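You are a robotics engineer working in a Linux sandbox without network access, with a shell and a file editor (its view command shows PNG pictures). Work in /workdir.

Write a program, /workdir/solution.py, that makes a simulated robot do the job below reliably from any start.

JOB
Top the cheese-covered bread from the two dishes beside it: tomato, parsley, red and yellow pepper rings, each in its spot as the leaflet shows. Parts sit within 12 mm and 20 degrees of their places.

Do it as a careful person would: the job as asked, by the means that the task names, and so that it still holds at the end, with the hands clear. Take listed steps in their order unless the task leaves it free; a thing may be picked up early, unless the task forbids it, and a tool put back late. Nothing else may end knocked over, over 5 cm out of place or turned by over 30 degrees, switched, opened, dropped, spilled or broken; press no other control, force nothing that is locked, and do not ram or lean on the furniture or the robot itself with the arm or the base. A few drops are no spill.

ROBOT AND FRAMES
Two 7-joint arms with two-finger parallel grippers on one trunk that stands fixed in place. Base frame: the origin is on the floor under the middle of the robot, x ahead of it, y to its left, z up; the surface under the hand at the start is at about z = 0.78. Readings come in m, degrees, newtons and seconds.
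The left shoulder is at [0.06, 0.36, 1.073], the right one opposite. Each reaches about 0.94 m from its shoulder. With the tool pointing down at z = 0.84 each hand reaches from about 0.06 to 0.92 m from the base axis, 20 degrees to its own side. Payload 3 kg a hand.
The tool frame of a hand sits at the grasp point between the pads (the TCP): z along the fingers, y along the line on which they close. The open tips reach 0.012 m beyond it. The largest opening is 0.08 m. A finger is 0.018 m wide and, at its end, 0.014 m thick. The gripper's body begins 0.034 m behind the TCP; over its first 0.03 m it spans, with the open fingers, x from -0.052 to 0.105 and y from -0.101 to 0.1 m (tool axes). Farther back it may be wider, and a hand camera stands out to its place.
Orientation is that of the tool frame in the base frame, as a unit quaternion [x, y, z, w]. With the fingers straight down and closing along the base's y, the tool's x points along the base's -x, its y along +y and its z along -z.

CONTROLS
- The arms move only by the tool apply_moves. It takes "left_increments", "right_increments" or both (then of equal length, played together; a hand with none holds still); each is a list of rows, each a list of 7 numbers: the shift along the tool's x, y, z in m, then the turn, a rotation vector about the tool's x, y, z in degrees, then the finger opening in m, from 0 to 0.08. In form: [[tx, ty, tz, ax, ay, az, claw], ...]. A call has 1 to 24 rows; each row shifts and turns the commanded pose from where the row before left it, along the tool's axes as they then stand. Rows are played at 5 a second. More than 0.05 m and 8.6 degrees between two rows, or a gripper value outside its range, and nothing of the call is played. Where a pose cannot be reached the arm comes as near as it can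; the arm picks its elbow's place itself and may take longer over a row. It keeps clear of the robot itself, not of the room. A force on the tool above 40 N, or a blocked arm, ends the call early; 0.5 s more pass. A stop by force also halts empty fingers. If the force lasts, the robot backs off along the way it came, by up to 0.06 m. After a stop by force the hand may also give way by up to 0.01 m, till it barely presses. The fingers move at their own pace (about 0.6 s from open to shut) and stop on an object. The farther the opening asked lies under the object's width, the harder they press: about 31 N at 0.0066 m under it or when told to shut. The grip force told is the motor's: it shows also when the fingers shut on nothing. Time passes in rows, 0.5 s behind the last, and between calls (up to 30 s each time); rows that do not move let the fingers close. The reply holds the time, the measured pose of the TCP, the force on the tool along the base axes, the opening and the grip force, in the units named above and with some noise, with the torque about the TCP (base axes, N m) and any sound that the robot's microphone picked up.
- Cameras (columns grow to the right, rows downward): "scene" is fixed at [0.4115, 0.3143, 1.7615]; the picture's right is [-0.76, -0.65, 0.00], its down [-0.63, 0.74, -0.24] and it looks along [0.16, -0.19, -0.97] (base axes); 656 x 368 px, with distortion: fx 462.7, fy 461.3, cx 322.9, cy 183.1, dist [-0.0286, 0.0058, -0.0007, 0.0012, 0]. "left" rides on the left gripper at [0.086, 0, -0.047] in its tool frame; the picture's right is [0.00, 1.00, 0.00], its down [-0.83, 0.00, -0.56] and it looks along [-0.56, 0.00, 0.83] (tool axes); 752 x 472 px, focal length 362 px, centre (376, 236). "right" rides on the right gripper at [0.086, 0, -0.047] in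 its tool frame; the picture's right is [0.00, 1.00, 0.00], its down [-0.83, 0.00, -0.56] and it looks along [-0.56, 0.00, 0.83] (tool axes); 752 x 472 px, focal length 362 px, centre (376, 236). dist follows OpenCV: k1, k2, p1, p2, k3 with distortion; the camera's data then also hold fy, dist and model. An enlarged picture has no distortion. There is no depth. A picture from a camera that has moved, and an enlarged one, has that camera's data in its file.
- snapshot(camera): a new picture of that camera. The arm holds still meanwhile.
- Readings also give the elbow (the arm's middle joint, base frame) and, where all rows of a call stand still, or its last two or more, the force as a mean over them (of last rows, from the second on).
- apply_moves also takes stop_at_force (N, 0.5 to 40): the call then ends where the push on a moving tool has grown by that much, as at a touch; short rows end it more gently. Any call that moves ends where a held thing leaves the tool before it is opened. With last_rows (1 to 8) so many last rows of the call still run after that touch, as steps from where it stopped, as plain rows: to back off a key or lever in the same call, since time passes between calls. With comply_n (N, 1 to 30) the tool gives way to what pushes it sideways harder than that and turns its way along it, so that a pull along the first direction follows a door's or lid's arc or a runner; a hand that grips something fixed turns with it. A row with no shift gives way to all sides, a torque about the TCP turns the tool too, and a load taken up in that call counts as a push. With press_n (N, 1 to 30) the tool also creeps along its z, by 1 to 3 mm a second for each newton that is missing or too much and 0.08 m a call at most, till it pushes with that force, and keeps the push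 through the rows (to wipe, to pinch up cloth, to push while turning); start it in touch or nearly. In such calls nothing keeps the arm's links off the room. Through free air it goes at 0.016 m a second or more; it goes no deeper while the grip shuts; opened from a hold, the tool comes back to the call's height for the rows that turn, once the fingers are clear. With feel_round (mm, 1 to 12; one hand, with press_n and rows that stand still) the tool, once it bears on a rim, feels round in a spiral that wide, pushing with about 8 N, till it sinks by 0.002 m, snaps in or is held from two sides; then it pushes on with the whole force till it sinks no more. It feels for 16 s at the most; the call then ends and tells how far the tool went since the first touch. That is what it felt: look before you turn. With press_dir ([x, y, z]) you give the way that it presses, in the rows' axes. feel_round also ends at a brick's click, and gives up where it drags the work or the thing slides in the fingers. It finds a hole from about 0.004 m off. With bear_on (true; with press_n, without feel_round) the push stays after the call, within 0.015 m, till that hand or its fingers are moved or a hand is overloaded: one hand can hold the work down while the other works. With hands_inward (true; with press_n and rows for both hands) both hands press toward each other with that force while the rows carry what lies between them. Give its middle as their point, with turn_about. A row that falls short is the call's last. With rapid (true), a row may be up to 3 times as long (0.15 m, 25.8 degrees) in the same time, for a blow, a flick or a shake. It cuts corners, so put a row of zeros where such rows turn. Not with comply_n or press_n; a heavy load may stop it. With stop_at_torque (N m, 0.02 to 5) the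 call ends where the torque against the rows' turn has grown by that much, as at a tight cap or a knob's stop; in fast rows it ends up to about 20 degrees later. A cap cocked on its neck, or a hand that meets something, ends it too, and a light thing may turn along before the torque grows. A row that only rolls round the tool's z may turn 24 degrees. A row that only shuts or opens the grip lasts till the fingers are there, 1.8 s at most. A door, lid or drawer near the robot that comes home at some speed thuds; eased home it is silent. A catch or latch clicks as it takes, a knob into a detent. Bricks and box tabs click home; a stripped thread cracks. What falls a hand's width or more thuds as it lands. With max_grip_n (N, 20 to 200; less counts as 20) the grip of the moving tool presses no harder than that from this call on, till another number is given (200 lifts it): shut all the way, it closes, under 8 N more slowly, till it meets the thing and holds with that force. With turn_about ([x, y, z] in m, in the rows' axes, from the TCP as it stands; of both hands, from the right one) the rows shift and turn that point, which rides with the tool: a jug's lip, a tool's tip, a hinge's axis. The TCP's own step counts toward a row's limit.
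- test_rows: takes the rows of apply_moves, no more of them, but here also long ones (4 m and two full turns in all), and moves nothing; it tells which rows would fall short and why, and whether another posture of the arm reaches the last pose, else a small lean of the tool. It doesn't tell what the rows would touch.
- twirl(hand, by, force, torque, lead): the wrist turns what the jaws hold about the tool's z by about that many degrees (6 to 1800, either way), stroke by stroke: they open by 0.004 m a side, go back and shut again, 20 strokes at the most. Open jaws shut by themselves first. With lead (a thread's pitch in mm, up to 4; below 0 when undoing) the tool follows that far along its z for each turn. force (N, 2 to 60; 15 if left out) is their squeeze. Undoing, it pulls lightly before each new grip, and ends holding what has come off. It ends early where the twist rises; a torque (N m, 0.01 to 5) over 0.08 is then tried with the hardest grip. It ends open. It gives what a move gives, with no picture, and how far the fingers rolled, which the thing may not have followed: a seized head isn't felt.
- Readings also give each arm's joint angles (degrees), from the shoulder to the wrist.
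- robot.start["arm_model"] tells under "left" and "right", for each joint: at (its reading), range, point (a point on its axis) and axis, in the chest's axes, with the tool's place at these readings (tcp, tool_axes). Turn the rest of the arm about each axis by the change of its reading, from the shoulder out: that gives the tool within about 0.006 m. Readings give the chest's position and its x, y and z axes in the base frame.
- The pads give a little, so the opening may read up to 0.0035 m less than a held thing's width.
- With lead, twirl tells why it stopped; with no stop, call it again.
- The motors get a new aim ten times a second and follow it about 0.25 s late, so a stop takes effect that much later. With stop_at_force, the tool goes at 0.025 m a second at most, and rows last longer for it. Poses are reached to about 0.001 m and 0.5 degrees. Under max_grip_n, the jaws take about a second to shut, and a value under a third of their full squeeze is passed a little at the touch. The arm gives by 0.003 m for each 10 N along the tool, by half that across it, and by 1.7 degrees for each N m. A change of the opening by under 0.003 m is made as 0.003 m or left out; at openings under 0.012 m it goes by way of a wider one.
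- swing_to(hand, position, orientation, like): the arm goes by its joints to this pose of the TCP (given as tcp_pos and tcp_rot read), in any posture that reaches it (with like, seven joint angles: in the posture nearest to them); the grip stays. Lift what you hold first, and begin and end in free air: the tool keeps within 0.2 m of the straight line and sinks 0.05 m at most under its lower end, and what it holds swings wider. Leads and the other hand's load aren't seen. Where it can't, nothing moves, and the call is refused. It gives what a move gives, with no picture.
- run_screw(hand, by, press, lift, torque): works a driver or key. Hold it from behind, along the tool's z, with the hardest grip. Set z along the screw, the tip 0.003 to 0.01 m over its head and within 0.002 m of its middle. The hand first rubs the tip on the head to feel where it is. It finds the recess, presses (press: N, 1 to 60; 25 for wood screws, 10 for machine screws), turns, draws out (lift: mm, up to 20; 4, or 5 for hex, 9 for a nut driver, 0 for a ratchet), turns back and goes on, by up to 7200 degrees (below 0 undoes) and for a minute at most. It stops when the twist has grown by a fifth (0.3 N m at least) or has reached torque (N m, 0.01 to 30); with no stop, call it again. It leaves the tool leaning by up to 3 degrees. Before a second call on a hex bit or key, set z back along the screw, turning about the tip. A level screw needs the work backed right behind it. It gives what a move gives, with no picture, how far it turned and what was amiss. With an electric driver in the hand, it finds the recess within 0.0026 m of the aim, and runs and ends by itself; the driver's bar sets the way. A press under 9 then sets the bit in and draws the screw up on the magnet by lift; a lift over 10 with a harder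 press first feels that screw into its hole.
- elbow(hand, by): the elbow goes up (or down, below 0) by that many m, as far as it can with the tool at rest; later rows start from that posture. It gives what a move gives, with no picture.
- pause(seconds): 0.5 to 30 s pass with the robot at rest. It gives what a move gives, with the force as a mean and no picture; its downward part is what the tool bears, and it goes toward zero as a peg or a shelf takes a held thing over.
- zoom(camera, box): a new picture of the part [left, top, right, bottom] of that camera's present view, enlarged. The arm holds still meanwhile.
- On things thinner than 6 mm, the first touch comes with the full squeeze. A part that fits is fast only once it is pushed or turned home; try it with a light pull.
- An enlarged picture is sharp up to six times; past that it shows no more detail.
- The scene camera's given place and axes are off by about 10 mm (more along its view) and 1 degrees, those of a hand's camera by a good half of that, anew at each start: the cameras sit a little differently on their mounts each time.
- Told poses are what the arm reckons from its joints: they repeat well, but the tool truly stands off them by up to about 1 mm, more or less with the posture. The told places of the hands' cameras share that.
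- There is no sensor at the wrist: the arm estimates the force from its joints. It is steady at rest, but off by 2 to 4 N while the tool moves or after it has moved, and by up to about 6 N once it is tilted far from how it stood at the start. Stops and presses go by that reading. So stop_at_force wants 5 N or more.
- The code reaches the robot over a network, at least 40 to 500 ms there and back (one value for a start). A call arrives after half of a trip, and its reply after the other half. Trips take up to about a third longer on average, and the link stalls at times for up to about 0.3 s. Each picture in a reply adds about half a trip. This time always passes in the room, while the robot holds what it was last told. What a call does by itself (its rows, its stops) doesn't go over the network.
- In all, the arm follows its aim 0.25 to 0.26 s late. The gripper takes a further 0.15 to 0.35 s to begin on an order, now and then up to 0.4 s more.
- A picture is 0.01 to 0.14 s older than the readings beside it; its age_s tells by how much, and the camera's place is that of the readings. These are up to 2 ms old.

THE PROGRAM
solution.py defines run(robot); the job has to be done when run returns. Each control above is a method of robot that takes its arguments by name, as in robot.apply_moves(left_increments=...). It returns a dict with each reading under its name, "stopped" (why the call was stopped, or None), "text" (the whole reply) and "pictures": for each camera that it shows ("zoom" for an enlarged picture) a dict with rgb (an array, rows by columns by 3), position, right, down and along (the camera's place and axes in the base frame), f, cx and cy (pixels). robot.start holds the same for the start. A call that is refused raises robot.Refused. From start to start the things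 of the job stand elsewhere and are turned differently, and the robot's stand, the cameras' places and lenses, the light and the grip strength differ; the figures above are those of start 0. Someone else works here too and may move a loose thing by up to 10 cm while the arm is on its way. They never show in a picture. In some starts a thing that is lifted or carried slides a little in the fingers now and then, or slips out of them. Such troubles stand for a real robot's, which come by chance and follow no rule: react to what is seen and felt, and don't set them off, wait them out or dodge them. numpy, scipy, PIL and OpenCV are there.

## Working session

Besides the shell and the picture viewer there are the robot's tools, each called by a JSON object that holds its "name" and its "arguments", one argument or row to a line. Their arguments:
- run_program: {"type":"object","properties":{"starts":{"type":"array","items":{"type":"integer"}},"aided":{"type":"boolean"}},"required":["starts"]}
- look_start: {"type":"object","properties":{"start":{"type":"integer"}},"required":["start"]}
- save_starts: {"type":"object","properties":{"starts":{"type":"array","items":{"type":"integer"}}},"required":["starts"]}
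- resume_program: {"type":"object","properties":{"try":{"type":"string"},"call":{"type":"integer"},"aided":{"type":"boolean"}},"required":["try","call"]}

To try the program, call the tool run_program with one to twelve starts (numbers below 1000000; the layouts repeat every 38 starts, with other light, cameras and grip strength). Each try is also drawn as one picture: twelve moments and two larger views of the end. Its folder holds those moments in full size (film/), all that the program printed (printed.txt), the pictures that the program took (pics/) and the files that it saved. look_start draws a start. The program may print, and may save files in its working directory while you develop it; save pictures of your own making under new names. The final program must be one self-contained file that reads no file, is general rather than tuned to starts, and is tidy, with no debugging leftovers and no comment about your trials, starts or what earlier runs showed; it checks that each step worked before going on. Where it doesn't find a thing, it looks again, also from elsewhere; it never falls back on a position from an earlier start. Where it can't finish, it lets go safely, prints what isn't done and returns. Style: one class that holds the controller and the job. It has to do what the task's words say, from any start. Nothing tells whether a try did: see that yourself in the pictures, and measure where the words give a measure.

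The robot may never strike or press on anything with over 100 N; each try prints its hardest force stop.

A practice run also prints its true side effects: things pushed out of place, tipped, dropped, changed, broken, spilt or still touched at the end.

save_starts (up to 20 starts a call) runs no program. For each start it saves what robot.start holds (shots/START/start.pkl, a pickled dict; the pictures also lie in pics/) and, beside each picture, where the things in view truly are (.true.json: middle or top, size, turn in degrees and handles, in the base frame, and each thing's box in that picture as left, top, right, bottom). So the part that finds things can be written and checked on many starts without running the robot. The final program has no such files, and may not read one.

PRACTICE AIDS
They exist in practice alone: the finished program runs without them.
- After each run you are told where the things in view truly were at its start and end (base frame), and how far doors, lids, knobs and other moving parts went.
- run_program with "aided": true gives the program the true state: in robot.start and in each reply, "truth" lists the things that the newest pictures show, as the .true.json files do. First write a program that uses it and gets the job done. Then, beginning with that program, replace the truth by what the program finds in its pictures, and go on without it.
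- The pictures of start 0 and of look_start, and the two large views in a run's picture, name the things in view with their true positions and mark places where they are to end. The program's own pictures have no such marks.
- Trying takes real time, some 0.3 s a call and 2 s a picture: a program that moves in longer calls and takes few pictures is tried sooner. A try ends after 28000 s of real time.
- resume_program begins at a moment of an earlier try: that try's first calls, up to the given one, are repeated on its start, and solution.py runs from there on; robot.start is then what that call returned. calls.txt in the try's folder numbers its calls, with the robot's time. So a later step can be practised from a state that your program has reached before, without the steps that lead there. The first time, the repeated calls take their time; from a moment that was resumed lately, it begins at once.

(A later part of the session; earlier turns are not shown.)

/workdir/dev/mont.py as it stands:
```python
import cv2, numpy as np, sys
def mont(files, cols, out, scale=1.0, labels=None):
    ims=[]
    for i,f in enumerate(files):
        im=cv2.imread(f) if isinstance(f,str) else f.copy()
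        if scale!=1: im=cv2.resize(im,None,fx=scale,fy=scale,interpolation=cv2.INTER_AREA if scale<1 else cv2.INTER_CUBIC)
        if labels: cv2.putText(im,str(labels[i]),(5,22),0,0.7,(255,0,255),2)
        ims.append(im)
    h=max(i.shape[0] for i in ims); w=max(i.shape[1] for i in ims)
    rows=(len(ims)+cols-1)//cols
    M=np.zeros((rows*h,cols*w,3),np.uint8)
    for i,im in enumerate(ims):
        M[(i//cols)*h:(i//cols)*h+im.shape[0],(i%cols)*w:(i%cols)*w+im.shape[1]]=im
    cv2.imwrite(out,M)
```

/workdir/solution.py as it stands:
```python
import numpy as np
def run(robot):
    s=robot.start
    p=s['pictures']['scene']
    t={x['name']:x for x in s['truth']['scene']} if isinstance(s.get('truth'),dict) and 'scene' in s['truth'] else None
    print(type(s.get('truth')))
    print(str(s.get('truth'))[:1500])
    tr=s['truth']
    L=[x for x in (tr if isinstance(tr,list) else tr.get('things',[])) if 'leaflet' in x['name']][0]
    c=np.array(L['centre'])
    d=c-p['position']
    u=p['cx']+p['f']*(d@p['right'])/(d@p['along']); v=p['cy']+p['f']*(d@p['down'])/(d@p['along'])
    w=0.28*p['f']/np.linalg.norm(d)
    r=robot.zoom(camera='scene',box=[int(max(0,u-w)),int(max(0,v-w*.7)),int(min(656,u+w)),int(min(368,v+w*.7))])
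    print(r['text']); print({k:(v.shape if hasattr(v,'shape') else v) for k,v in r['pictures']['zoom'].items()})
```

{"name": "run_program", "arguments": {
  "starts": [23,10],
  "aided": true
}}

```text
start 23: the program ran to its end; ended at 1 s after 1 calls; force stops 0; side effects: none; picture: runs/003_start23/film.png
truly, at the start (base frame, m): red pepper ring middle [0.798, 0.084, 0.788], turned -111.0 degrees; red pepper ring middle [0.839, 0.01, 0.788], turned 135.0 degrees; yellow pepper ring middle [0.818, -0.037, 0.788], turned 91.0 degrees; yellow pepper ring middle [0.775, 0.04, 0.788], turned -40.0 degrees; curly parsley tuft middle [0.46, -0.245, 0.791], turned -85.0 degrees; curly parsley tuft middle [0.381, -0.318, 0.791], turned -143.0 degrees; curly parsley tuft middle [0.514, -0.297, 0.791], turned -175.0 degrees; curly parsley tuft middle [0.437, -0.368, 0.791], turned 111.0 degrees; cherry tomato slice middle [0.474, -0.33, 0.788], turned -156.0 degrees; square garnish dish middle [0.448, -0.308, 0.785], turned -136.0 degrees; pizza leaflet middle [0.686, -0.396, 0.913], turned -133.0 degrees; cheese-covered bread middle [0.62, -0.139, 0.805], turned -135.0 degrees; small pizza board middle [0.62, -0.139, 0.788], turned -135.0 degrees
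truly, at the end (base frame, m): red pepper ring middle [0.798, 0.084, 0.788], turned -111.0 degrees; red pepper ring middle [0.839, 0.01, 0.788], turned 135.0 degrees; yellow pepper ring middle [0.818, -0.037, 0.788], turned 91.0 degrees; yellow pepper ring middle [0.775, 0.04, 0.788], turned -40.0 degrees; curly parsley tuft middle [0.46, -0.245, 0.791], turned -85.0 degrees; curly parsley tuft middle [0.381, -0.318, 0.791], turned -143.0 degrees; curly parsley tuft middle [0.514, -0.297, 0.791], turned -175.0 degrees; curly parsley tuft middle [0.437, -0.368, 0.791], turned 111.0 degrees; cherry tomato slice middle [0.474, -0.33, 0.788], turned -156.0 degrees; square garnish dish middle [0.448, -0.308, 0.785], turned -136.0 degrees; pizza leaflet middle [0.686, -0.396, 0.913], turned -133.0 degrees; cheese-covered bread middle [0.62, -0.139, 0.805], turned -135.0 degrees; small pizza board middle [0.62, -0.139, 0.788], turned -135.0 degrees
<class 'list'>
[{'name': 'red pepper ring', 'centre': [0.798, 0.084, 0.788], 'size': [0.032, 0.032, 0.009], 'yaw': -111.0, 'tilt': 0, 'foot_top_z': [0.784, 0.793]}, {'name': 'red pepper ring', 'centre': [0.839, 0.01, 0.788], 'size': [0.032, 0.032, 0.009], 'yaw': 135.0, 'tilt': 0, 'foot_top_z': [0.784, 0.793]}, {'name': 'yellow pepper ring', 'centre': [0.818, -0.037, 0.788], 'size': [0.032, 0.032, 0.009], 'yaw': 91.0, 'tilt': 0, 'foot_top_z': [0.784, 0.793]}, {'name': 'yellow pepper ring', 'centre': [0.775, 0.04, 0.788], 'size': [0.032, 0.032, 0.009], 'yaw': -40.0, 'tilt': 0, 'foot_top_z': [0.784, 0.793]}, {'name': 'curly parsley tuft', 'centre': [0.46, -0.245, 0.791], 'size': [0.023, 0.02, 0.014], 'yaw': -85.0, 'tilt': 0, 'foot_top_z': [0.784, 0.798]}, {'name': 'curly parsley tuft', 'centre': [0.381, -0.318, 0.791], 'size': [0.023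, 0.02, 0.014], 'yaw': -143.0, 'tilt': 0, 'foot_top_z': [0.784, 0.798]}, {'name': 'curly parsley tuft', 'centre': [0.514, -0.297, 0.791], 'size': [0.023, 0.02, 0.014], 'yaw': -175.0, 'tilt': 0, 'foot_top_z': [0.784, 0.798]}, {'name': 'curly parsley tuft', 'centre': [0.437, -0.368, 0.791], 'size': [0.023, 0.02, 0.014], 'yaw': 111.0, 'tilt': 0, 'foot_top_z': [0.784, 0.798]}, {'name': 'cherry tomato slice', 'centre': [0.474, -0.33, 0.788], 'size': [0.031, 0.031, 0.009], 'yaw': -156.0, 'tilt': 0, 'foot_top_z': [0.784, 0.793]}, {'name': 'square garnish dish', 'centre': [0.448, -0.308, 0.785], 'size': [0.18, 0.19, 0.011], 'yaw': -136.0, 'tilt': 0, 'foot_top_z': [0.78, 0.
2.64 times; it has an f, cx and cy of its own
{'position': (3,), 'right': (3,), 'down': (3,), 'along': (3,), 'f': 1278.6, 'cx': 144.8, 'cy': 486.8, 'age_s': 0.052, 'rgb': (373, 656, 3)}

start 10: the program ran to its end; ended at 0 s after 1 calls; force stops 0; side effects: none; picture: runs/003_start10/film.png
truly, at the start (base frame, m): red pepper ring middle [0.828, 0.078, 0.788], turned -142.0 degrees; red pepper ring middle [0.824, -0.006, 0.788], turned 104.0 degrees; yellow pepper ring middle [0.782, -0.036, 0.788], turned 60.0 degrees; yellow pepper ring middle [0.786, 0.052, 0.788], turned -71.0 degrees; curly parsley tuft middle [0.479, -0.245, 0.791], turned -90.0 degrees; curly parsley tuft middle [0.393, -0.311, 0.791], turned -148.0 degrees; curly parsley tuft middle [0.528, -0.302, 0.791], turned -180.0 degrees; curly parsley tuft middle [0.444, -0.366, 0.791], turned 106.0 degrees; cherry tomato slice middle [0.484, -0.332, 0.788], turned -161.0 degrees; square garnish dish middle [0.46, -0.307, 0.785], turned -141.0 degrees; pizza leaflet middle [0.738, -0.396, 0.913], turned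 -132.0 degrees; cheese-covered bread middle [0.62, -0.139, 0.805], turned -135.0 degrees; small pizza board middle [0.62, -0.139, 0.788], turned -135.0 degrees
truly, at the end (base frame, m): red pepper ring middle [0.828, 0.078, 0.788], turned -142.0 degrees; red pepper ring middle [0.824, -0.006, 0.788], turned 104.0 degrees; yellow pepper ring middle [0.782, -0.036, 0.788], turned 60.0 degrees; yellow pepper ring middle [0.786, 0.052, 0.788], turned -71.0 degrees; curly parsley tuft middle [0.479, -0.245, 0.791], turned -90.0 degrees; curly parsley tuft middle [0.393, -0.311, 0.791], turned -148.0 degrees; curly parsley tuft middle [0.528, -0.302, 0.791], turned -180.0 degrees; curly parsley tuft middle [0.444, -0.366, 0.791], turned 106.0 degrees; cherry tomato slice middle [0.484, -0.332, 0.788], turned -161.0 degrees; square garnish dish middle [0.46, -0.307, 0.785], turned -141.0 degrees; pizza leaflet middle [0.738, -0.396, 0.913], turned -132.0 degrees; cheese-covered bread middle [0.62, -0.139, 0.805], turned -135.0 degrees; small pizza board middle [0.62, -0.139, 0.788], turned -135.0 degrees
<class 'list'>
[{'name': 'red pepper ring', 'centre': [0.828, 0.078, 0.788], 'size': [0.032, 0.032, 0.009], 'yaw': -142.0, 'tilt': 0, 'foot_top_z': [0.784, 0.793]}, {'name': 'red pepper ring', 'centre': [0.824, -0.006, 0.788], 'size': [0.032, 0.032, 0.009], 'yaw': 104.0, 'tilt': 0, 'foot_top_z': [0.784, 0.793]}, {'name': 'yellow pepper ring', 'centre': [0.782, -0.036, 0.788], 'size': [0.032, 0.032, 0.009], 'yaw': 60.0, 'tilt': 0, 'foot_top_z': [0.784, 0.793]}, {'name': 'yellow pepper ring', 'centre': [0.786, 0.052, 0.788], 'size': [0.032, 0.032, 0.009], 'yaw': -71.0, 'tilt': 0, 'foot_top_z': [0.784, 0.793]}, {'name': 'curly parsley tuft', 'centre': [0.479, -0.245, 0.791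], 'size': [0.023, 0.02, 0.014], 'yaw': -90.0, 'tilt': 0, 'foot_top_z': [0.784, 0.798]}, {'name': 'curly parsley tuft', 'centre': [0.393, -0.311, 0.791], 'size': [0.023, 0.02, 0.014], 'yaw': -148.0, 'tilt': 0, 'foot_top_z': [0.784, 0.798]}, {'name': 'curly parsley tuft', 'centre': [0.528, -0.302, 0.791], 'size': [0.023, 0.02, 0.014], 'yaw': -180.0, 'tilt': 0, 'foot_top_z': [0.784, 0.798]}, {'name': 'curly parsley tuft', 'centre': [0.444, -0.366, 0.791], 'size': [0.023, 0.02, 0.014], 'yaw': 106.0, 'tilt': 0, 'foot_top_z': [0.784, 0.798]}, {'name': 'cherry tomato slice', 'centre': [0.484, -0.332, 0.788], 'size': [0.031, 0.031, 0.009], 'yaw': -161.0, 'tilt': 0, 'foot_top_z': [0.784, 0.793]}, {'name': 'square garnish dish', 'centre': [0.46, -0.307, 0.785], 'size': [0.18, 0.19, 0.011], 'yaw': -141.0, 'tilt': 0, 'foot_top_z': [0.78
2.54 times; it has an f, cx and cy of its own
{'position': (3,), 'right': (3,), 'down': (3,), 'along': (3,), 'f': 1234.5, 'cx': 412.8, 'cy': 470.3, 'age_s': 0.05, 'rgb': (373, 656, 3)}
```

```bash
cd /workdir; ls -R runs/003_start23; cd dev; python3 -c "
from mont import *
import glob
mont(glob.glob('../runs/003_start23/pics/*zoom.png')+glob.glob('../runs/003_start10/pics/*zoom.png'),1,'a.png',2)"
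```

```text
runs/003_start23:
calls.txt
film
film.png
pics
printed.txt
solution.py

runs/003_start23/film:
00_0s.png
01_0s.png
02_0s.png
03_0s.png
04_0s.png
05_0s.png
06_1s.png
07_1s.png
08_1s.png
09_1s.png
10_1s.png
11_1s.png

runs/003_start23/pics:
000_left.json
000_left.png
000_right.json
000_right.png
000_scene.json
000_scene.png
001_zoom.json
001_zoom.png
```

View /workdir/dev/a.png

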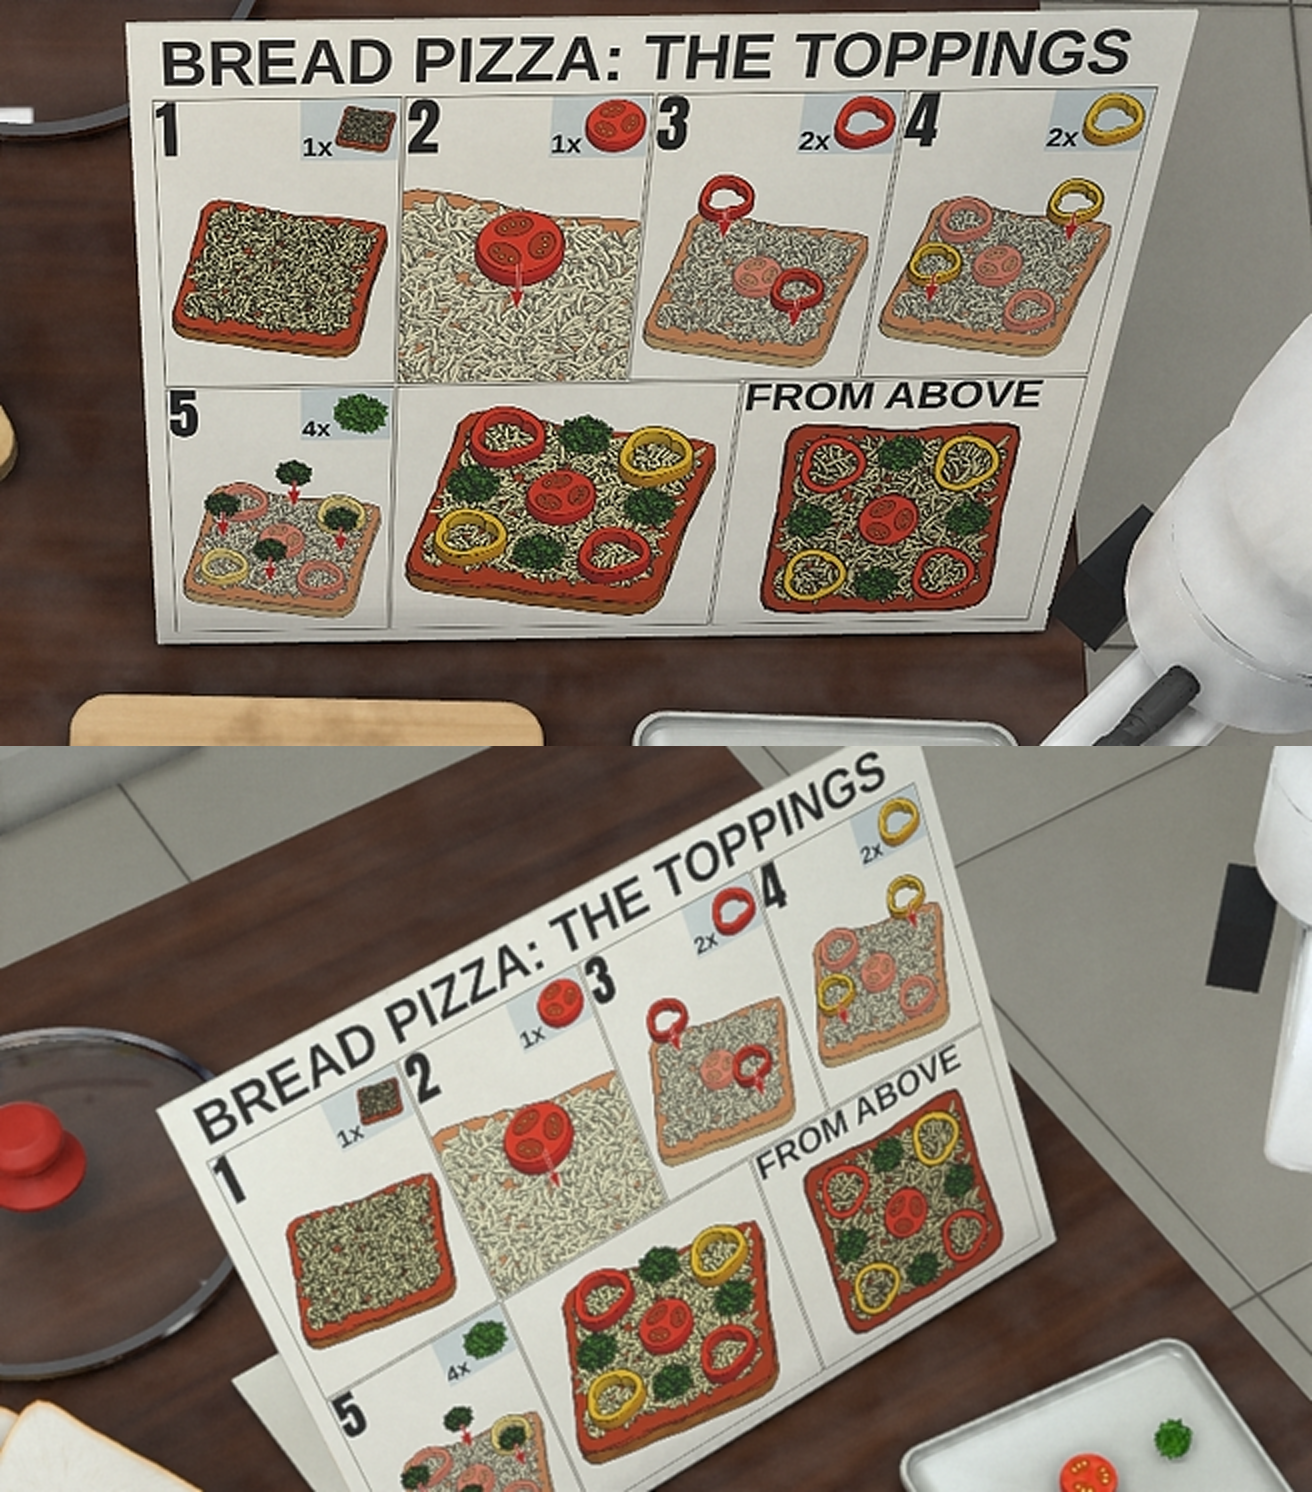

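View /workdir/runs/003_start23/film.png

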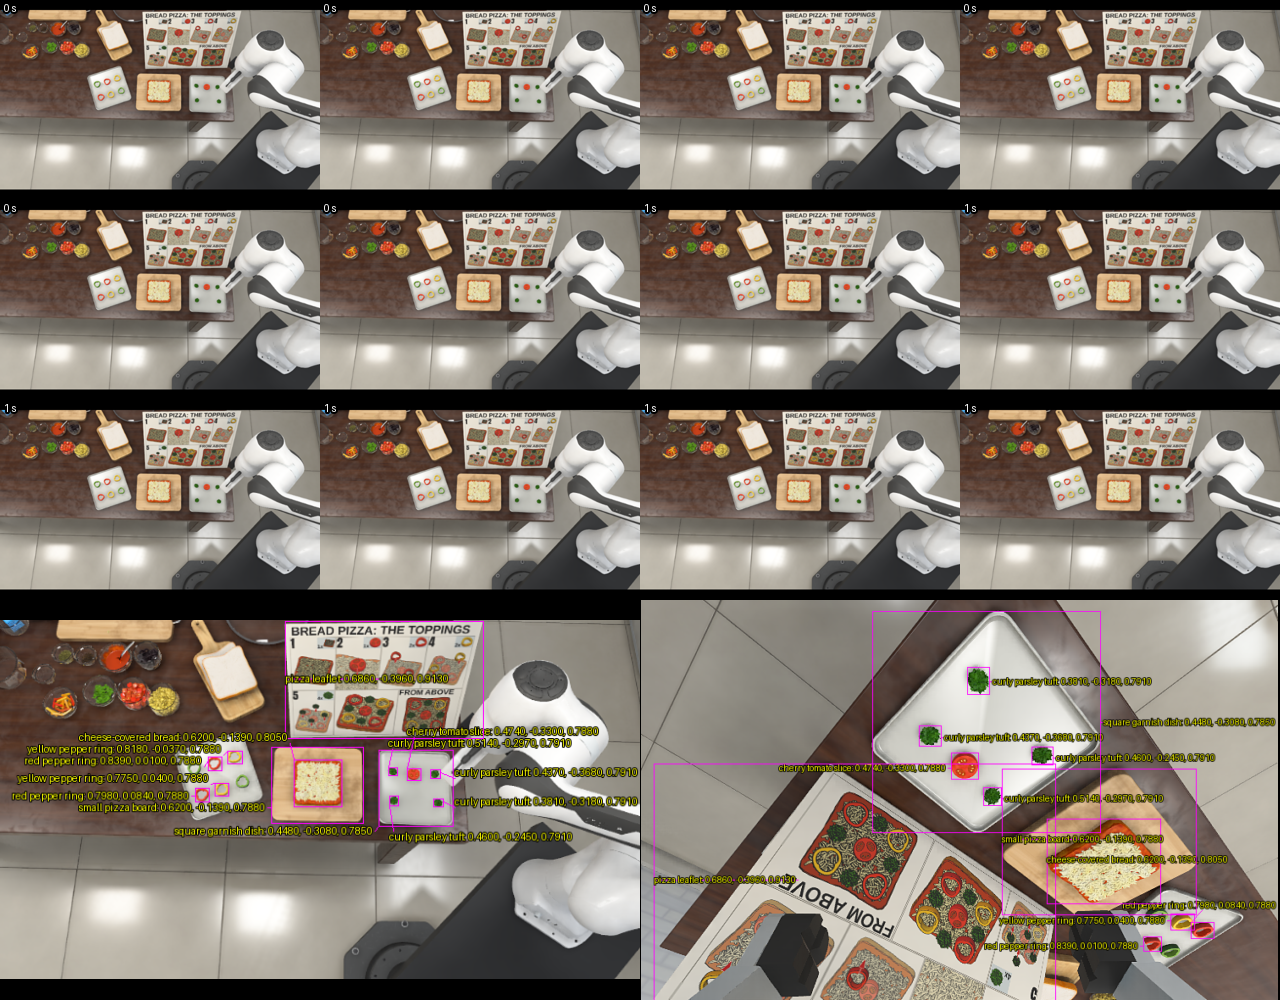

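```bash
cd /workdir; cat > dev/lib.py <<'E'
import numpy as np, cv2, pickle, time
from scipy.spatial.transform import Rotation as Rot
def unit(v):
    v=np.asarray(v,float); return v/np.linalg.norm(v)
def down(az,tilt=0.0):
    """tool down, camera side (tool x) pointing opposite to az; tilt leans the fingers toward az"""
    return (Rot.from_euler('z',az,degrees=True)*Rot.from_euler('y',180-tilt,degrees=True)).as_matrix()
CAM=np.array([0.086,0,-0.047]); ALONG=unit([-0.56,0,0.83])
class Dev:
    def __init__(s,robot):
        s.r=robot; s.last=robot.start; s.gap={'left':0.08,'right':0.08}; s.truth=robot.start.get('truth'); s.log=[]
    def upd(s,r):
        if 'left_tcp_pos' in r: s.last=r
        if r.get('truth'): s.truth=r['truth']
        return r
    def pose(s,h):
        return np.array(s.last[h+'_tcp_pos']),Rot.from_quat(s.last[h+'_tcp_rot']).as_matrix()
    def rows(s,h,ways,gap=None,step=0.045,turn=8):
        p,R=s.pose(h); rows=[]
        if gap is not None: s.gap[h]=gap
        for q,Q in ways:
            q=np.array(q,float); Q=R if Q is None else Q
            rv=Rot.from_matrix(R.T@Q).as_rotvec(degrees=True)
            n=max(1,int(np.ceil(max(np.linalg.norm(q-p)/step,np.linalg.norm(rv)/turn))))
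            for i in range(n):
                rows.append([*map(float,R.T@(q-p)/n),*map(float,rv/n),s.gap[h]])
                R=R@Rot.from_rotvec(rv/n,degrees=True).as_matrix()
            p=q
        return rows
    def go(s,h,*ways,gap=None,step=0.045,turn=8,**k):
        rows=s.rows(h,ways,gap,step,turn)
        for i in range(0,len(rows),24):
            r=s.upd(s.r.apply_moves(**{h+'_increments':rows[i:i+24]},**k))
            if r['stopped']: print('STOPPED',r['stopped']); break
        p,R=s.pose(h)
        e=np.linalg.norm(p-np.array(ways[-1][0]))
        if e>0.002: print('short',h,e,r['text'][:300])
        return r
    def look(s,h,pt,R,d):
        p=np.array(pt)-R@(CAM+d*ALONG)
        return s.go(h,(p,R))
    def zoom(s,h,pic,pt,half):
        d=np.array(pt)-pic['position']; z=d@pic['along']
        u=pic['cx']+pic['f']*(d@pic['right'])/z; v=pic['cy']+pic['f']*(d@pic['down'])/z
        w=half*pic['f']/z
        H,W=pic['rgb'].shape[:2]
        return s.r.zoom(camera=h,box=[int(max(0,u-w*W/H)),int(max(0,v-w)),int(min(W,u+w*W/H)),int(min(H,v+w))])['pictures']['zoom']
    def T(s,name): return [x for x in s.truth if name in x['name']]
E
cat dev/lib.py > solution.py; cat >> solution.py <<'E'
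def run(robot):
    d=Dev(robot); T0=d.truth
    T=lambda n:[x for x in T0 if n in x['name']]
    L=T('leaflet')[0]; B=T('bread')[0]
    a=np.radians(L['yaw']); ex=np.array([np.cos(a),np.sin(a),0]); ey=np.array([-np.sin(a),np.cos(a),0])
    c=np.array(L['centre']); c[2]=0.78
    up=ey*np.sin(np.radians(27))+np.array([0,0,np.cos(np.radians(27))])
    pt=c-0.0965*ey+0.125*ex+0.062*up
    t=time.time()
    r=d.look('left',pt,down(L['yaw']+90,29),0.30)
    print(r['text'],r['pictures'].keys(),time.time()-t)
    pic=r['pictures'].get('left') or robot.snapshot(camera='left')['pictures']['left']
    d.zoom('left',pic,pt,0.07)
    for i in (-1,0,1):
        for j in (-1,0,1):
            d.zoom('left',pic,pt+0.033*i*ex+0.033*j*up,0.034)
    d.zoom('left',pic,pt-0.155*ex,0.07)
    r=d.look('left',B['centre'],down(B['yaw']+90,-34),0.30)
    pic=r['pictures'].get('left') or robot.snapshot(camera='left')['pictures']['left']
    d.zoom('left',pic,B['centre'],0.07)
    print(r['text'])
    print(robot.test_rows(left_increments=[[0,0,0.1,0,0,0,0.08],[-0.6,0,0,0,0,0,0.08]]))
E
```

```text
(no output)
```

{"name": "run_program", "arguments": {
  "starts": [0],
  "aided": true
}}

```text
start 0: the program ran to its end; ended at 6 s after 17 calls; force stops 0; side effects: none; picture: runs/004_start0/film.png
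truly, at the start (base frame, m): red pepper ring middle [0.736, 0.318, 0.788], turned -104.0 degrees; red pepper ring middle [0.785, 0.249, 0.788], turned 142.0 degrees; yellow pepper ring middle [0.77, 0.2, 0.788], turned 98.0 degrees; yellow pepper ring middle [0.719, 0.272, 0.788], turned -33.0 degrees; curly parsley tuft middle [0.395, -0.031, 0.791], turned -85.0 degrees; curly parsley tuft middle [0.316, -0.104, 0.791], turned -143.0 degrees; curly parsley tuft middle [0.449, -0.084, 0.791], turned -175.0 degrees; curly parsley tuft middle [0.371, -0.155, 0.791], turned 111.0 degrees; cherry tomato slice middle [0.409, -0.117, 0.788], turned -156.0 degrees; pizza leaflet middle [0.674, -0.186, 0.913], turned -134.0 degrees; cheese-covered bread middle [0.549, 0.073, 0.805], turned -135.0 degrees; small pizza board middle [0.549, 0.073, 0.788], turned -135.0 degrees; green pepper ring middle [0.703, 0.22, 0.788], turned -155.0 degrees; square pepper dish middle [0.754, 0.258, 0.785], turned -108.0 degrees; square garnish dish middle [0.383, -0.094, 0.785], turned -136.0 degrees; green pepper ring middle [0.804, 0.296, 0.788], turned 154.0 degrees
truly, at the end (base frame, m): red pepper ring middle [0.736, 0.318, 0.788], turned -104.0 degrees; red pepper ring middle [0.785, 0.249, 0.788], turned 142.0 degrees; yellow pepper ring middle [0.77, 0.2, 0.788], turned 98.0 degrees; yellow pepper ring middle [0.719, 0.272, 0.788], turned -33.0 degrees; curly parsley tuft middle [0.395, -0.031, 0.791], turned -85.0 degrees; curly parsley tuft middle [0.316, -0.104, 0.791], turned -143.0 degrees; curly parsley tuft middle [0.449, -0.084, 0.791], turned -175.0 degrees; curly parsley tuft middle [0.371, -0.155, 0.791], turned 111.0 degrees; cherry tomato slice middle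 [0.409, -0.117, 0.788], turned -156.0 degrees; cheese-covered bread middle [0.549, 0.073, 0.805], turned -135.0 degrees; small pizza board middle [0.549, 0.073, 0.788], turned -135.0 degrees; pizza leaflet middle [0.674, -0.186, 0.913], turned -134.0 degrees; green pepper ring middle [0.703, 0.22, 0.788], turned -155.0 degrees; square garnish dish middle [0.383, -0.094, 0.785], turned -136.0 degrees; square pepper dish middle [0.754, 0.258, 0.785], turned -108.0 degrees; bread slice middle [0.919, 0.034, 0.813]
re reaches the last pose from here)', 'truth': [{'name': 'red pepper ring', 'centre': [0.736, 0.318, 0.788], 'size': [0.032, 0.032, 0.009], 'yaw': -104.0, 'tilt': 0, 'foot_top_z': [0.784, 0.793]}, {'name': 'red pepper ring', 'centre': [0.785, 0.249, 0.788], 'size': [0.032, 0.032, 0.009], 'yaw': 142.0, 'tilt': 0, 'foot_top_z': [0.784, 0.793]}, {'name': 'yellow pepper ring', 'centre': [0.77, 0.2, 0.788], 'size': [0.032, 0.032, 0.009], 'yaw': 98.0, 'tilt': 0, 'foot_top_z': [0.784, 0.793]}, {'name': 'yellow pepper ring', 'centre': [0.719, 0.272, 0.788], 'size': [0.032, 0.032, 0.009], 'yaw': -33.0, 'tilt': 0, 'foot_top_z': [0.784, 0.793]}, {'name': 'curly parsley tuft', 'centre': [0.395, -0.031, 0.791], 'size': [0.023, 0.02, 0.014], 'yaw': -85.0, 'tilt': 0, 'foot_top_z': [0.784, 0.798]}, {'name': 'curly parsley tuft', 'centre': [0.316, -0.104, 0.791], 'size': [0.023, 0.02, 0.014], 'yaw': -143.0, 'tilt': 0, 'foot_top_z': [0.784, 0.798]}, {'name': 'curly parsley tuft', 'centre': [0.449, -0.084, 0.791], 'size': [0.023, 0.02, 0.014], 'yaw': -175.0, 'tilt': 0, 'foot_top_z': [0.784, 0.798]}, {'name': 'curly parsley tuft', 'centre': [0.371, -0.155, 0.791], 'size': [0.023, 0.02, 0.014], 'yaw': 111.0, 'tilt': 0, 'foot_top_z': [0.784, 0.798]}, {'name': 'cherry tomato slice', 'centre':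 [0.409, -0.117, 0.788], 'size': [0.031, 0.031, 0.009], 'yaw': -156.0, 'tilt': 0, 'foot_top_z': [0.784, 0.793]}, {'name': 'cheese-covered bread', 'centre': [0.549, 0.073, 0.805], 'size': [0.117, 0.113, 0.018], 'yaw': -135.0, 'tilt': 0, 'foot_top_z': [0.796, 0.814]}, {'name': 'small pizza board', 'centre': [0.549, 0.073, 0.788], 'size': [0.218, 0.188, 0.016], 'yaw': -135.0, 'tilt': 0, 'foot_top_z': [0.78, 0.796]}, {'name': 'pizza leaflet', 'centre': [0.674, -0.186, 0.913], 'size': [0.42, 0.193, 0.265], 'yaw': -134.0, 'tilt': 0, 'foot_top_z': [0.78, 1.045]}, {'name': 'green pepper ring', 'centre': [0.703, 0.22, 0.788], 'size': [0.032, 0.032, 0.009], 'yaw': -155.0, 'tilt': 0, 'foot_top_z': [0.784, 0.793]}, {'name': 'square garnish dish', 'centre': [0.383, -0.094, 0.785], 'size': [0.18, 0.19, 0.011], 'yaw': -136.0, 'tilt': 0, 'foot_top_z': [0.78, 0.791]}, {'name': 'square pepper dish', 'centre': [0.754, 0.258, 0.785], 'size': [0.18, 0.19, 0.011], 'yaw': -108.0, 'tilt': 0, 'foot_top_z': [0.78, 0.791]}, {'name': 'bread slice', 'centre': [0.919, 0.034, 0.813], 'corners': [[0.957, -0.038, 0.813], [0.995, 0.062, 0.815], [0.883, 0.104, 0.814], [0.845, 0.007, 0.812]], 'top_z': 0.821}], 'pictures': {}}
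```

```bash
cd /workdir; cut -c1-600 runs/004_start0/printed.txt; cat runs/004_start0/calls.txt | cut -c1-200; ls runs/004_start0/pics | grep png | tr '\n' ' '
```

```text
clock: 2.5
left_tcp_pos: [0.4164, -0.1108, 0.972]
left_tcp_rot: [0.363, 0.898, -0.094, 0.23]
left_ft_force: [-0.3, 3.6, 0.5]
left_torque: [-0.33, 0.17, -0.03]
left_finger_gap: 0.0799
left_grip_force: 0.1
left_joint angles: [26.4, 8.5, 23.5, 134.9, -33.3, 10.2, 36.2]
left_elbow: [0.154, 0.2759, 1.3741]
right_tcp_pos: [0.5492, -0.2178, 1.137]
right_tcp_rot: [0.001, 1.0, 0.0, -0.001]
right_ft_force: [0.0, 0.6, 0.1]
right_torque: [-0.07, 0.1, -0.05]
right_finger_gap: 0.0799
right_grip_force: 0.2
right_joint angles: [10.5, -8.9, 5.4, 118.8, 0.9, 70.2, 15.6]
right_elbow: [0.09, -0.3471, 1.398]
left joints allow a turn about the tool's z of: [270.0, -90.0]
chest position: [0.0001, -0.0003, 1.0729]
chest axes: [[1.0, -0.0001, -0.0001], [0.0001, 1.0, 0.0001], [0.0001, -0.0001, 1.0]] dict_keys([]) 1.9199702739715576
clock: 5.7
left_tcp_pos: [0.58, 0.042, 1.0189]
left_tcp_rot: [0.365, 0.885, 0.11, -0.266]
left_ft_force: [-0.8, 3.1, -0.7]
left_torque: [-0.21, 0.03, 0.12]
left_finger_gap: 0.0799
left_grip_force: 0.0
left_joint angles: [18.9, 39.0, 22.2, 69.9, -16.8, 107.2, -4.3]
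left_elbow: [0.294, 0.247, 1.271]
right_tcp_pos: [0.5493, -0.2177, 1.1371]
right_tcp_rot: [0.001, 1.0, 0.0, -0.001]
right_ft_force: [1.4, 0.3, 0.6]
right_torque: [-0.03, 0.24, -0.11]
right_finger_gap: 0.0799
right_grip_force: 0.0
right_joint angles: [10.5, -8.9, 5.4, 118.8, 0.9, 70.2, 15.6]
right_elbow: [0.09, -0.3471, 1.398]
left joints allow a turn about the tool's z of: [220.0, -40.0]
chest position: [0.0001, 0.0, 1.0729]
chest axes: [[1.0, -0.0001, 0.0], [0.0001, 1.0, -0.0001], [0.0, 0.0001, 1.0]]
{'stopped': None, 'text': 'left hand would fall short: row 2 (row 2: the arm is stretched; short by 0.447 m and 0.0 degrees; no clear posture reaches the last pose from here)', 'left hand would fall short': 'row 2 (row 2: the arm is stretched; short by 0.447 m and 0.0 degrees; no clear posture reaches the last pose from here)', 'truth': [{'name': 'red pepper ring', 'centre': [0.736, 0.318, 0.788], 'size': [0.032, 0.032, 0.009], 'yaw': -104.0, 'tilt': 0, 'foot_top_z': [0.784, 0.793]}, {'name': 'red pepper ring', 'centre': [0.785, 0.249, 0.788], 'size': [0.032, 0.032, 0.009], 'yaw': 142.0, 'tilt
1 2.5 s apply_moves
2 2.5 s snapshot
3 2.6 s zoom
4 2.7 s zoom
5 2.8 s zoom
6 2.9 s zoom
7 2.9 s zoom
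8 3.0 s zoom
9 3.1 s zoom
10 3.2 s zoom
11 3.2 s zoom
12 3.3 s zoom
13 3.4 s zoom
14 5.7 s apply_moves
15 5.8 s snapshot
16 6.0 s zoom
17 6.0 s test_rows
000_left.png 000_right.png 000_scene.png 002_left.png 003_zoom.png 004_zoom.png 005_zoom.png 006_zoom.png 007_zoom.png 008_zoom.png 009_zoom.png 010_zoom.png 011_zoom.png 012_zoom.png 013_zoom.png 016_left.png 017_zoom.png 
```

```bash
cd /workdir/dev; python3 -c "
from mont import *
P='../runs/004_start0/pics/'
mont([P+x+'.png' for x in ['002_left','003_zoom','016_left','017_zoom']],2,'a.png',1.25)"
```

```text
(no output)
```

View /workdir/dev/a.png

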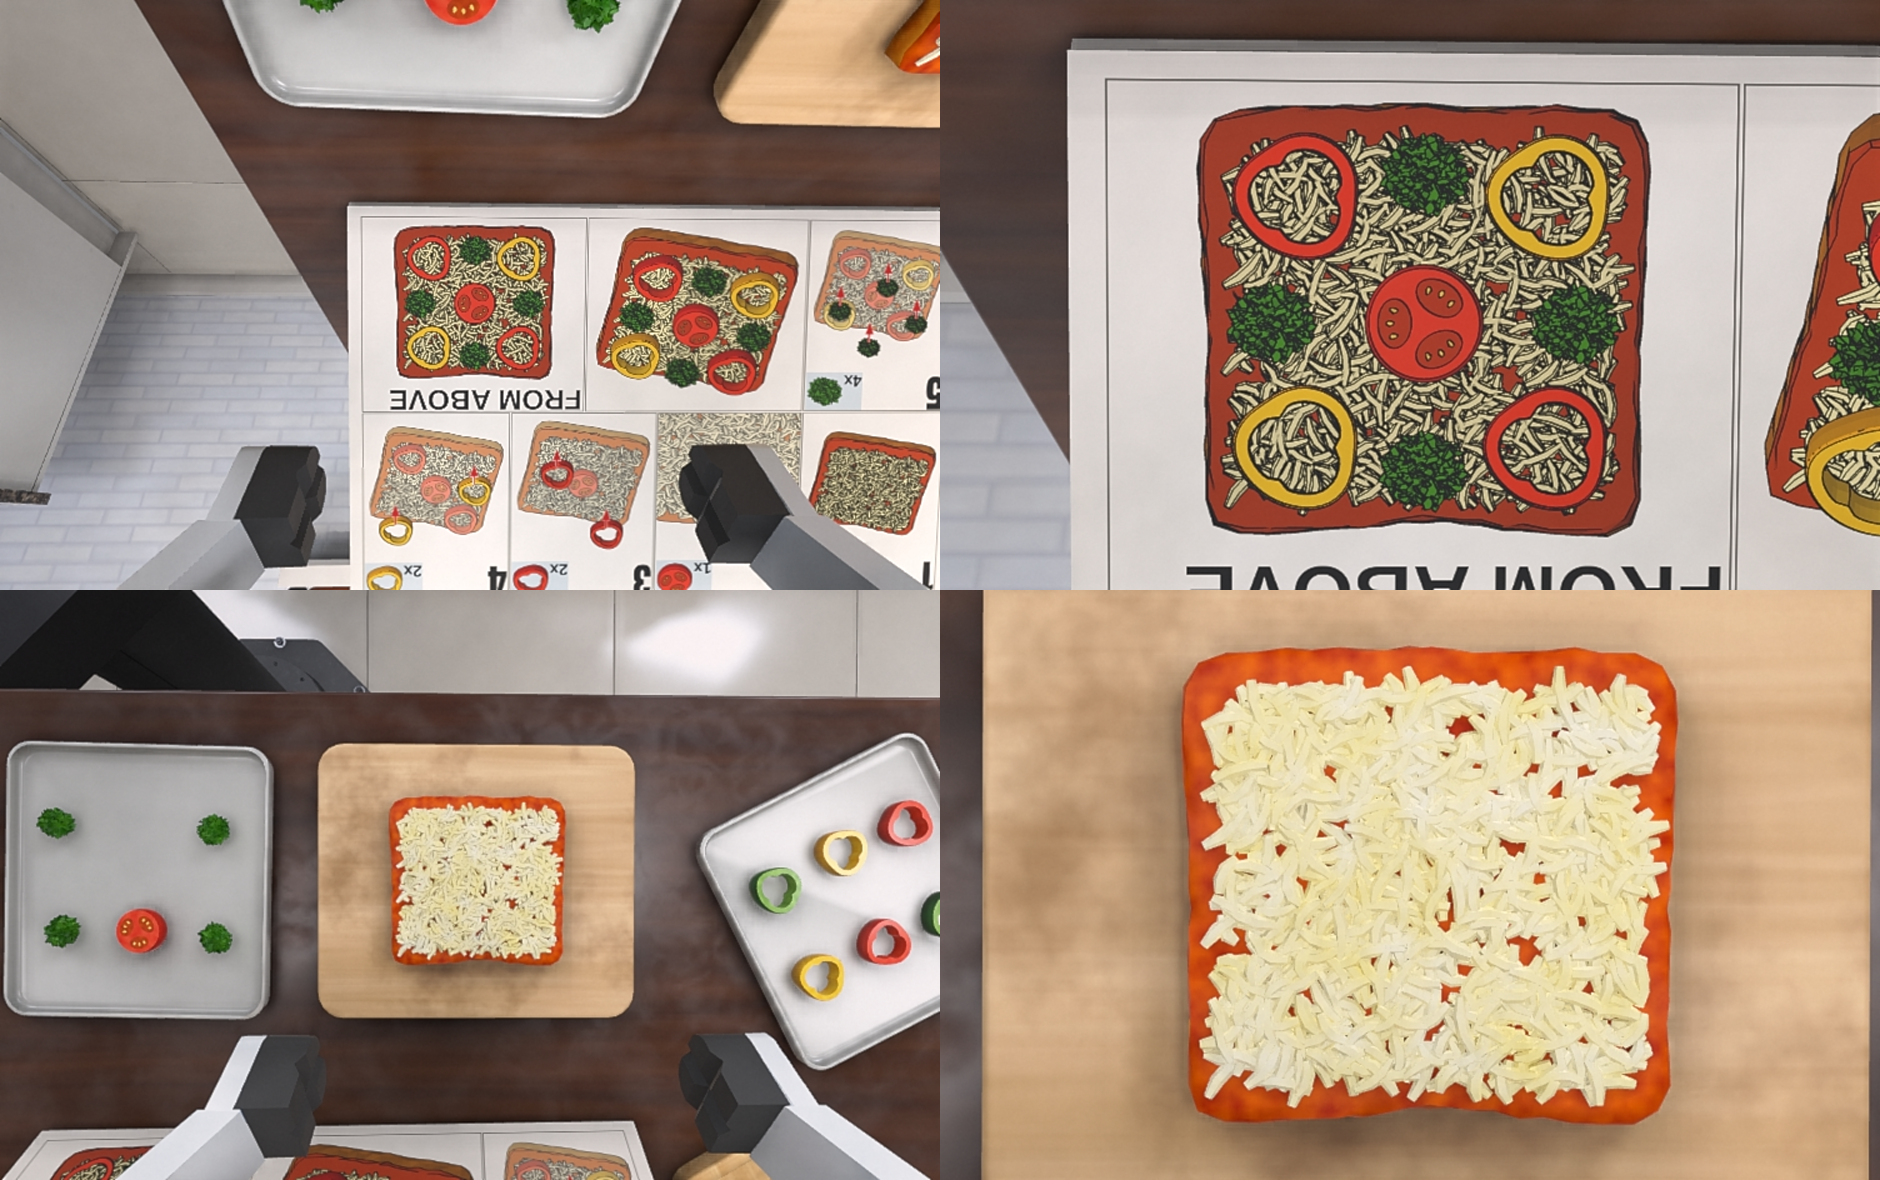

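```bash
cd /workdir/dev; python3 -c "
from mont import *
P='../runs/004_start0/pics/'
ims=[]
for j in (2,1,0):
    for i in (0,1,2):
        im=cv2.imread(P+'%03d_zoom.png'%(4+i*3+j))[::-1,::-1]
        ims.append(np.ascontiguousarray(im[:,140:612]))
mont(ims,3,'a.png',1)"
```

```text
(no output)
```

View /workdir/dev/a.png

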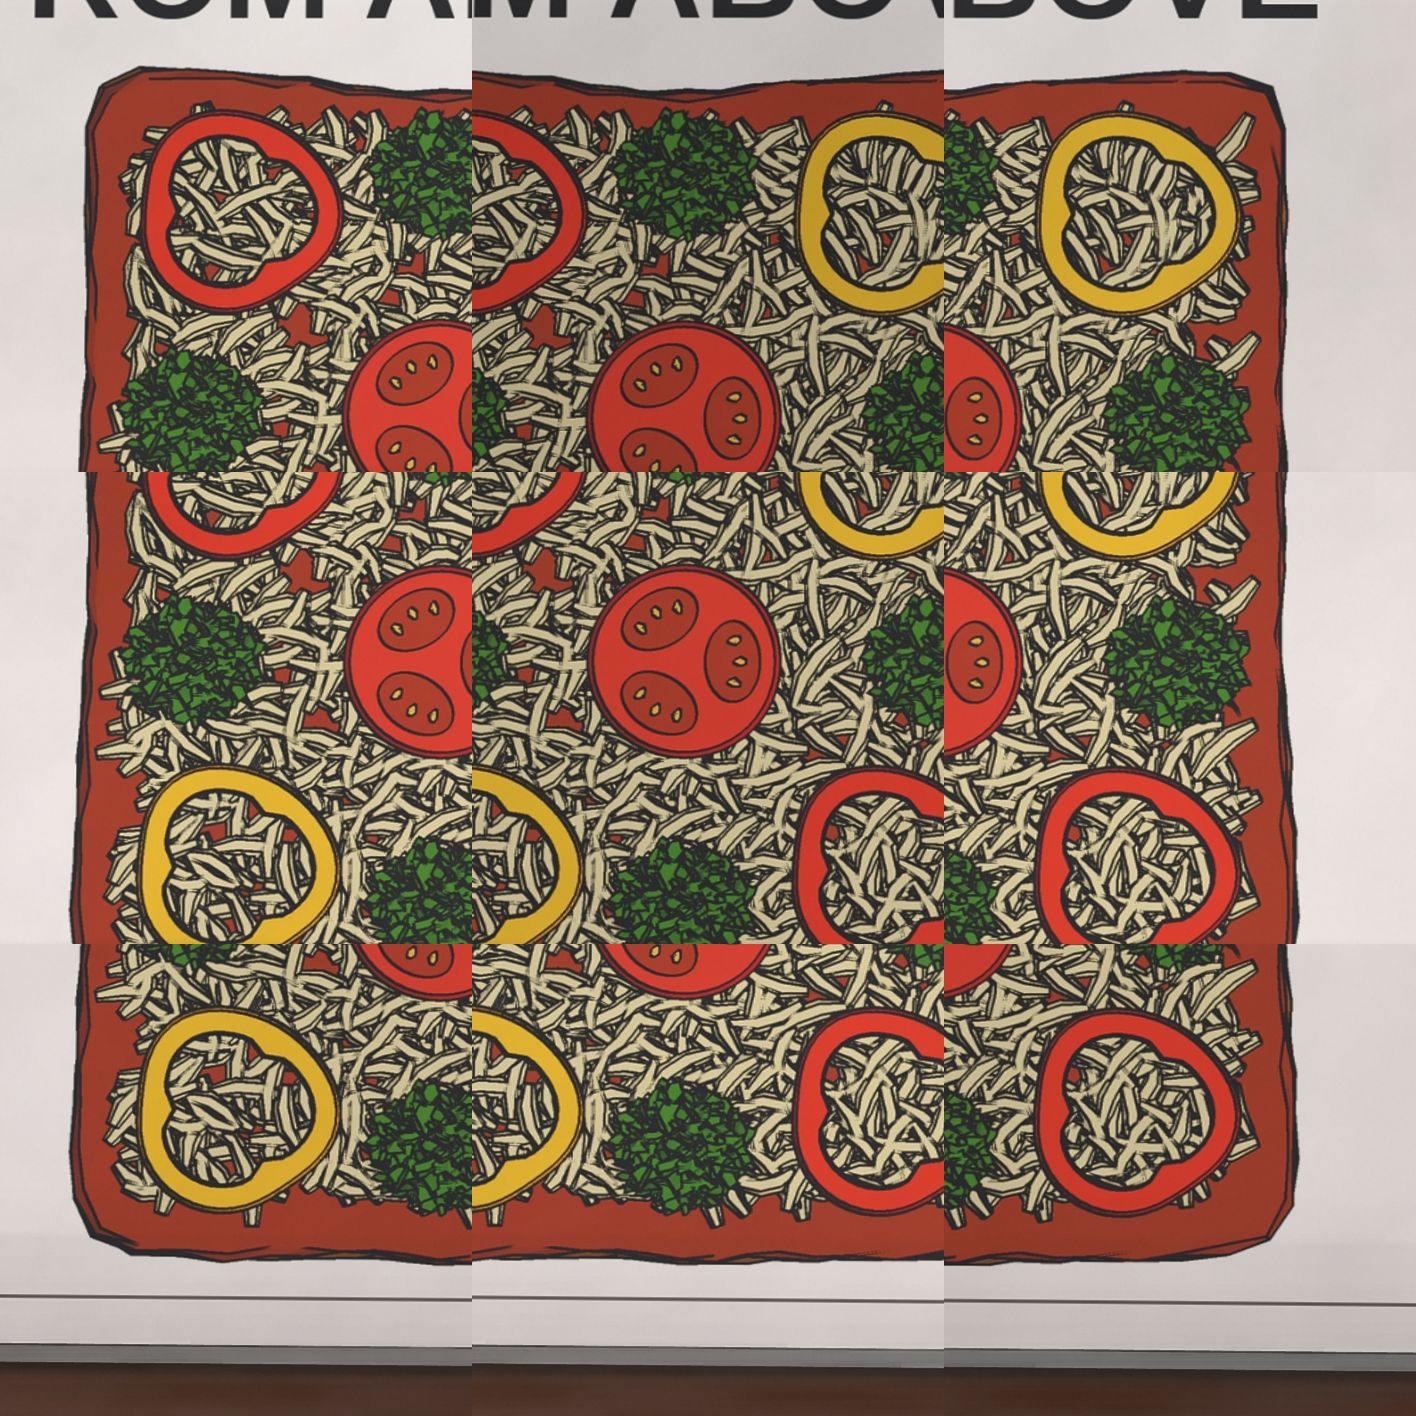

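```bash
cd /workdir/dev; cat > rect.py <<'E'
import numpy as np, cv2, json
def loadpic(base):
    p=json.load(open(base+'.json'))
    for k in ('position','right','down','along'): p[k]=np.array(p[k])
    p['rgb']=cv2.imread(base+'.png')[:,:,::-1].copy()
    return p
def proj(p,P):
    d=np.asarray(P)-p['position']; z=d@p['along']; x=d@p['right']/z; y=d@p['down']/z
    if 'dist' in p:
        k1,k2,p1,p2,k3=p['dist']; r=x*x+y*y; g=1+k1*r+k2*r*r+k3*r**3
        x,y=x*g+2*p1*x*y+p2*(r+2*x*x),y*g+p1*(r+2*y*y)+2*p2*x*y
    return p['cx']+p['f']*x,p['cy']+p.get('fy',p['f'])*y
def rect(p,c,ex,ey,hw,hh,res):
    xs=np.arange(-hw,hw+1e-9,res); ys=np.arange(hh,-hh-1e-9,-res)
    X,Y=np.meshgrid(xs,ys); P=np.array(c)+X[...,None]*ex+Y[...,None]*ey
    u,v=proj(p,P)
    return cv2.remap(p['rgb'],u.astype(np.float32),v.astype(np.float32),cv2.INTER_CUBIC)
E
python3 - <<'E'
from rect import *
from mont import *
ims=[];lab=[]
for i in range(26):
    t=json.load(open(f'../shots/{i}/pics/000_scene.true.json'))['things']
    L=[x for x in t if 'leaflet' in x['name']][0]
    a=np.radians(L['yaw']); ex=np.array([np.cos(a),np.sin(a),0]); ey=np.array([-np.sin(a),np.cos(a),0])
    c=np.array(L['centre']); c[2]=0.78
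    up=ey*np.sin(np.radians(27))+np.array([0,0,np.cos(np.radians(27))])
    pt=c-0.0965*ey+0.125*ex+0.062*up
    best=None
    for cam in ('scene','left','right'):
        p=loadpic(f'../shots/{i}/pics/000_{cam}')
        im=rect(p,pt-0.05*ex,ex,up,0.15,0.08,0.001)
        s=(cv2.cvtColor(im,cv2.COLOR_RGB2HSV)[...,1]>90).mean()*np.abs(cv2.Laplacian(im[...,1],cv2.CV_32F)).mean()**.5
        if best is None or s>best[0]: best=(s,im)
    ims.append(best[1][...,::-1].copy()); lab.append(i)
mont(ims,5,'a.png',1,lab)
E
cd ..; cat dev/lib.py > solution.py; cat >> solution.py <<'E'
def run(robot):
    d=Dev(robot); T0=d.truth
    T=lambda n:[x for x in T0 if n in x['name']]
    B=T('bread')[0]
    out=[]
    for x in T('pepper ring')+T('tuft')+T('tomato'):
        h='left'
        c=np.array(x['centre']); az=np.degrees(np.arctan2(c[1]-0.36,c[0]-0.06))
        R=down(az,-8)
        d.go(h,(c+[0,0,0.2]-R@CAM,R))
        pic=robot.snapshot(camera=h)['pictures'][h]
        z=d.zoom(h,pic,c,0.022)
        out.append((x,z))
    pickle.dump(out,open('parts.pkl','wb'))
E
```

```text
(no output)
```

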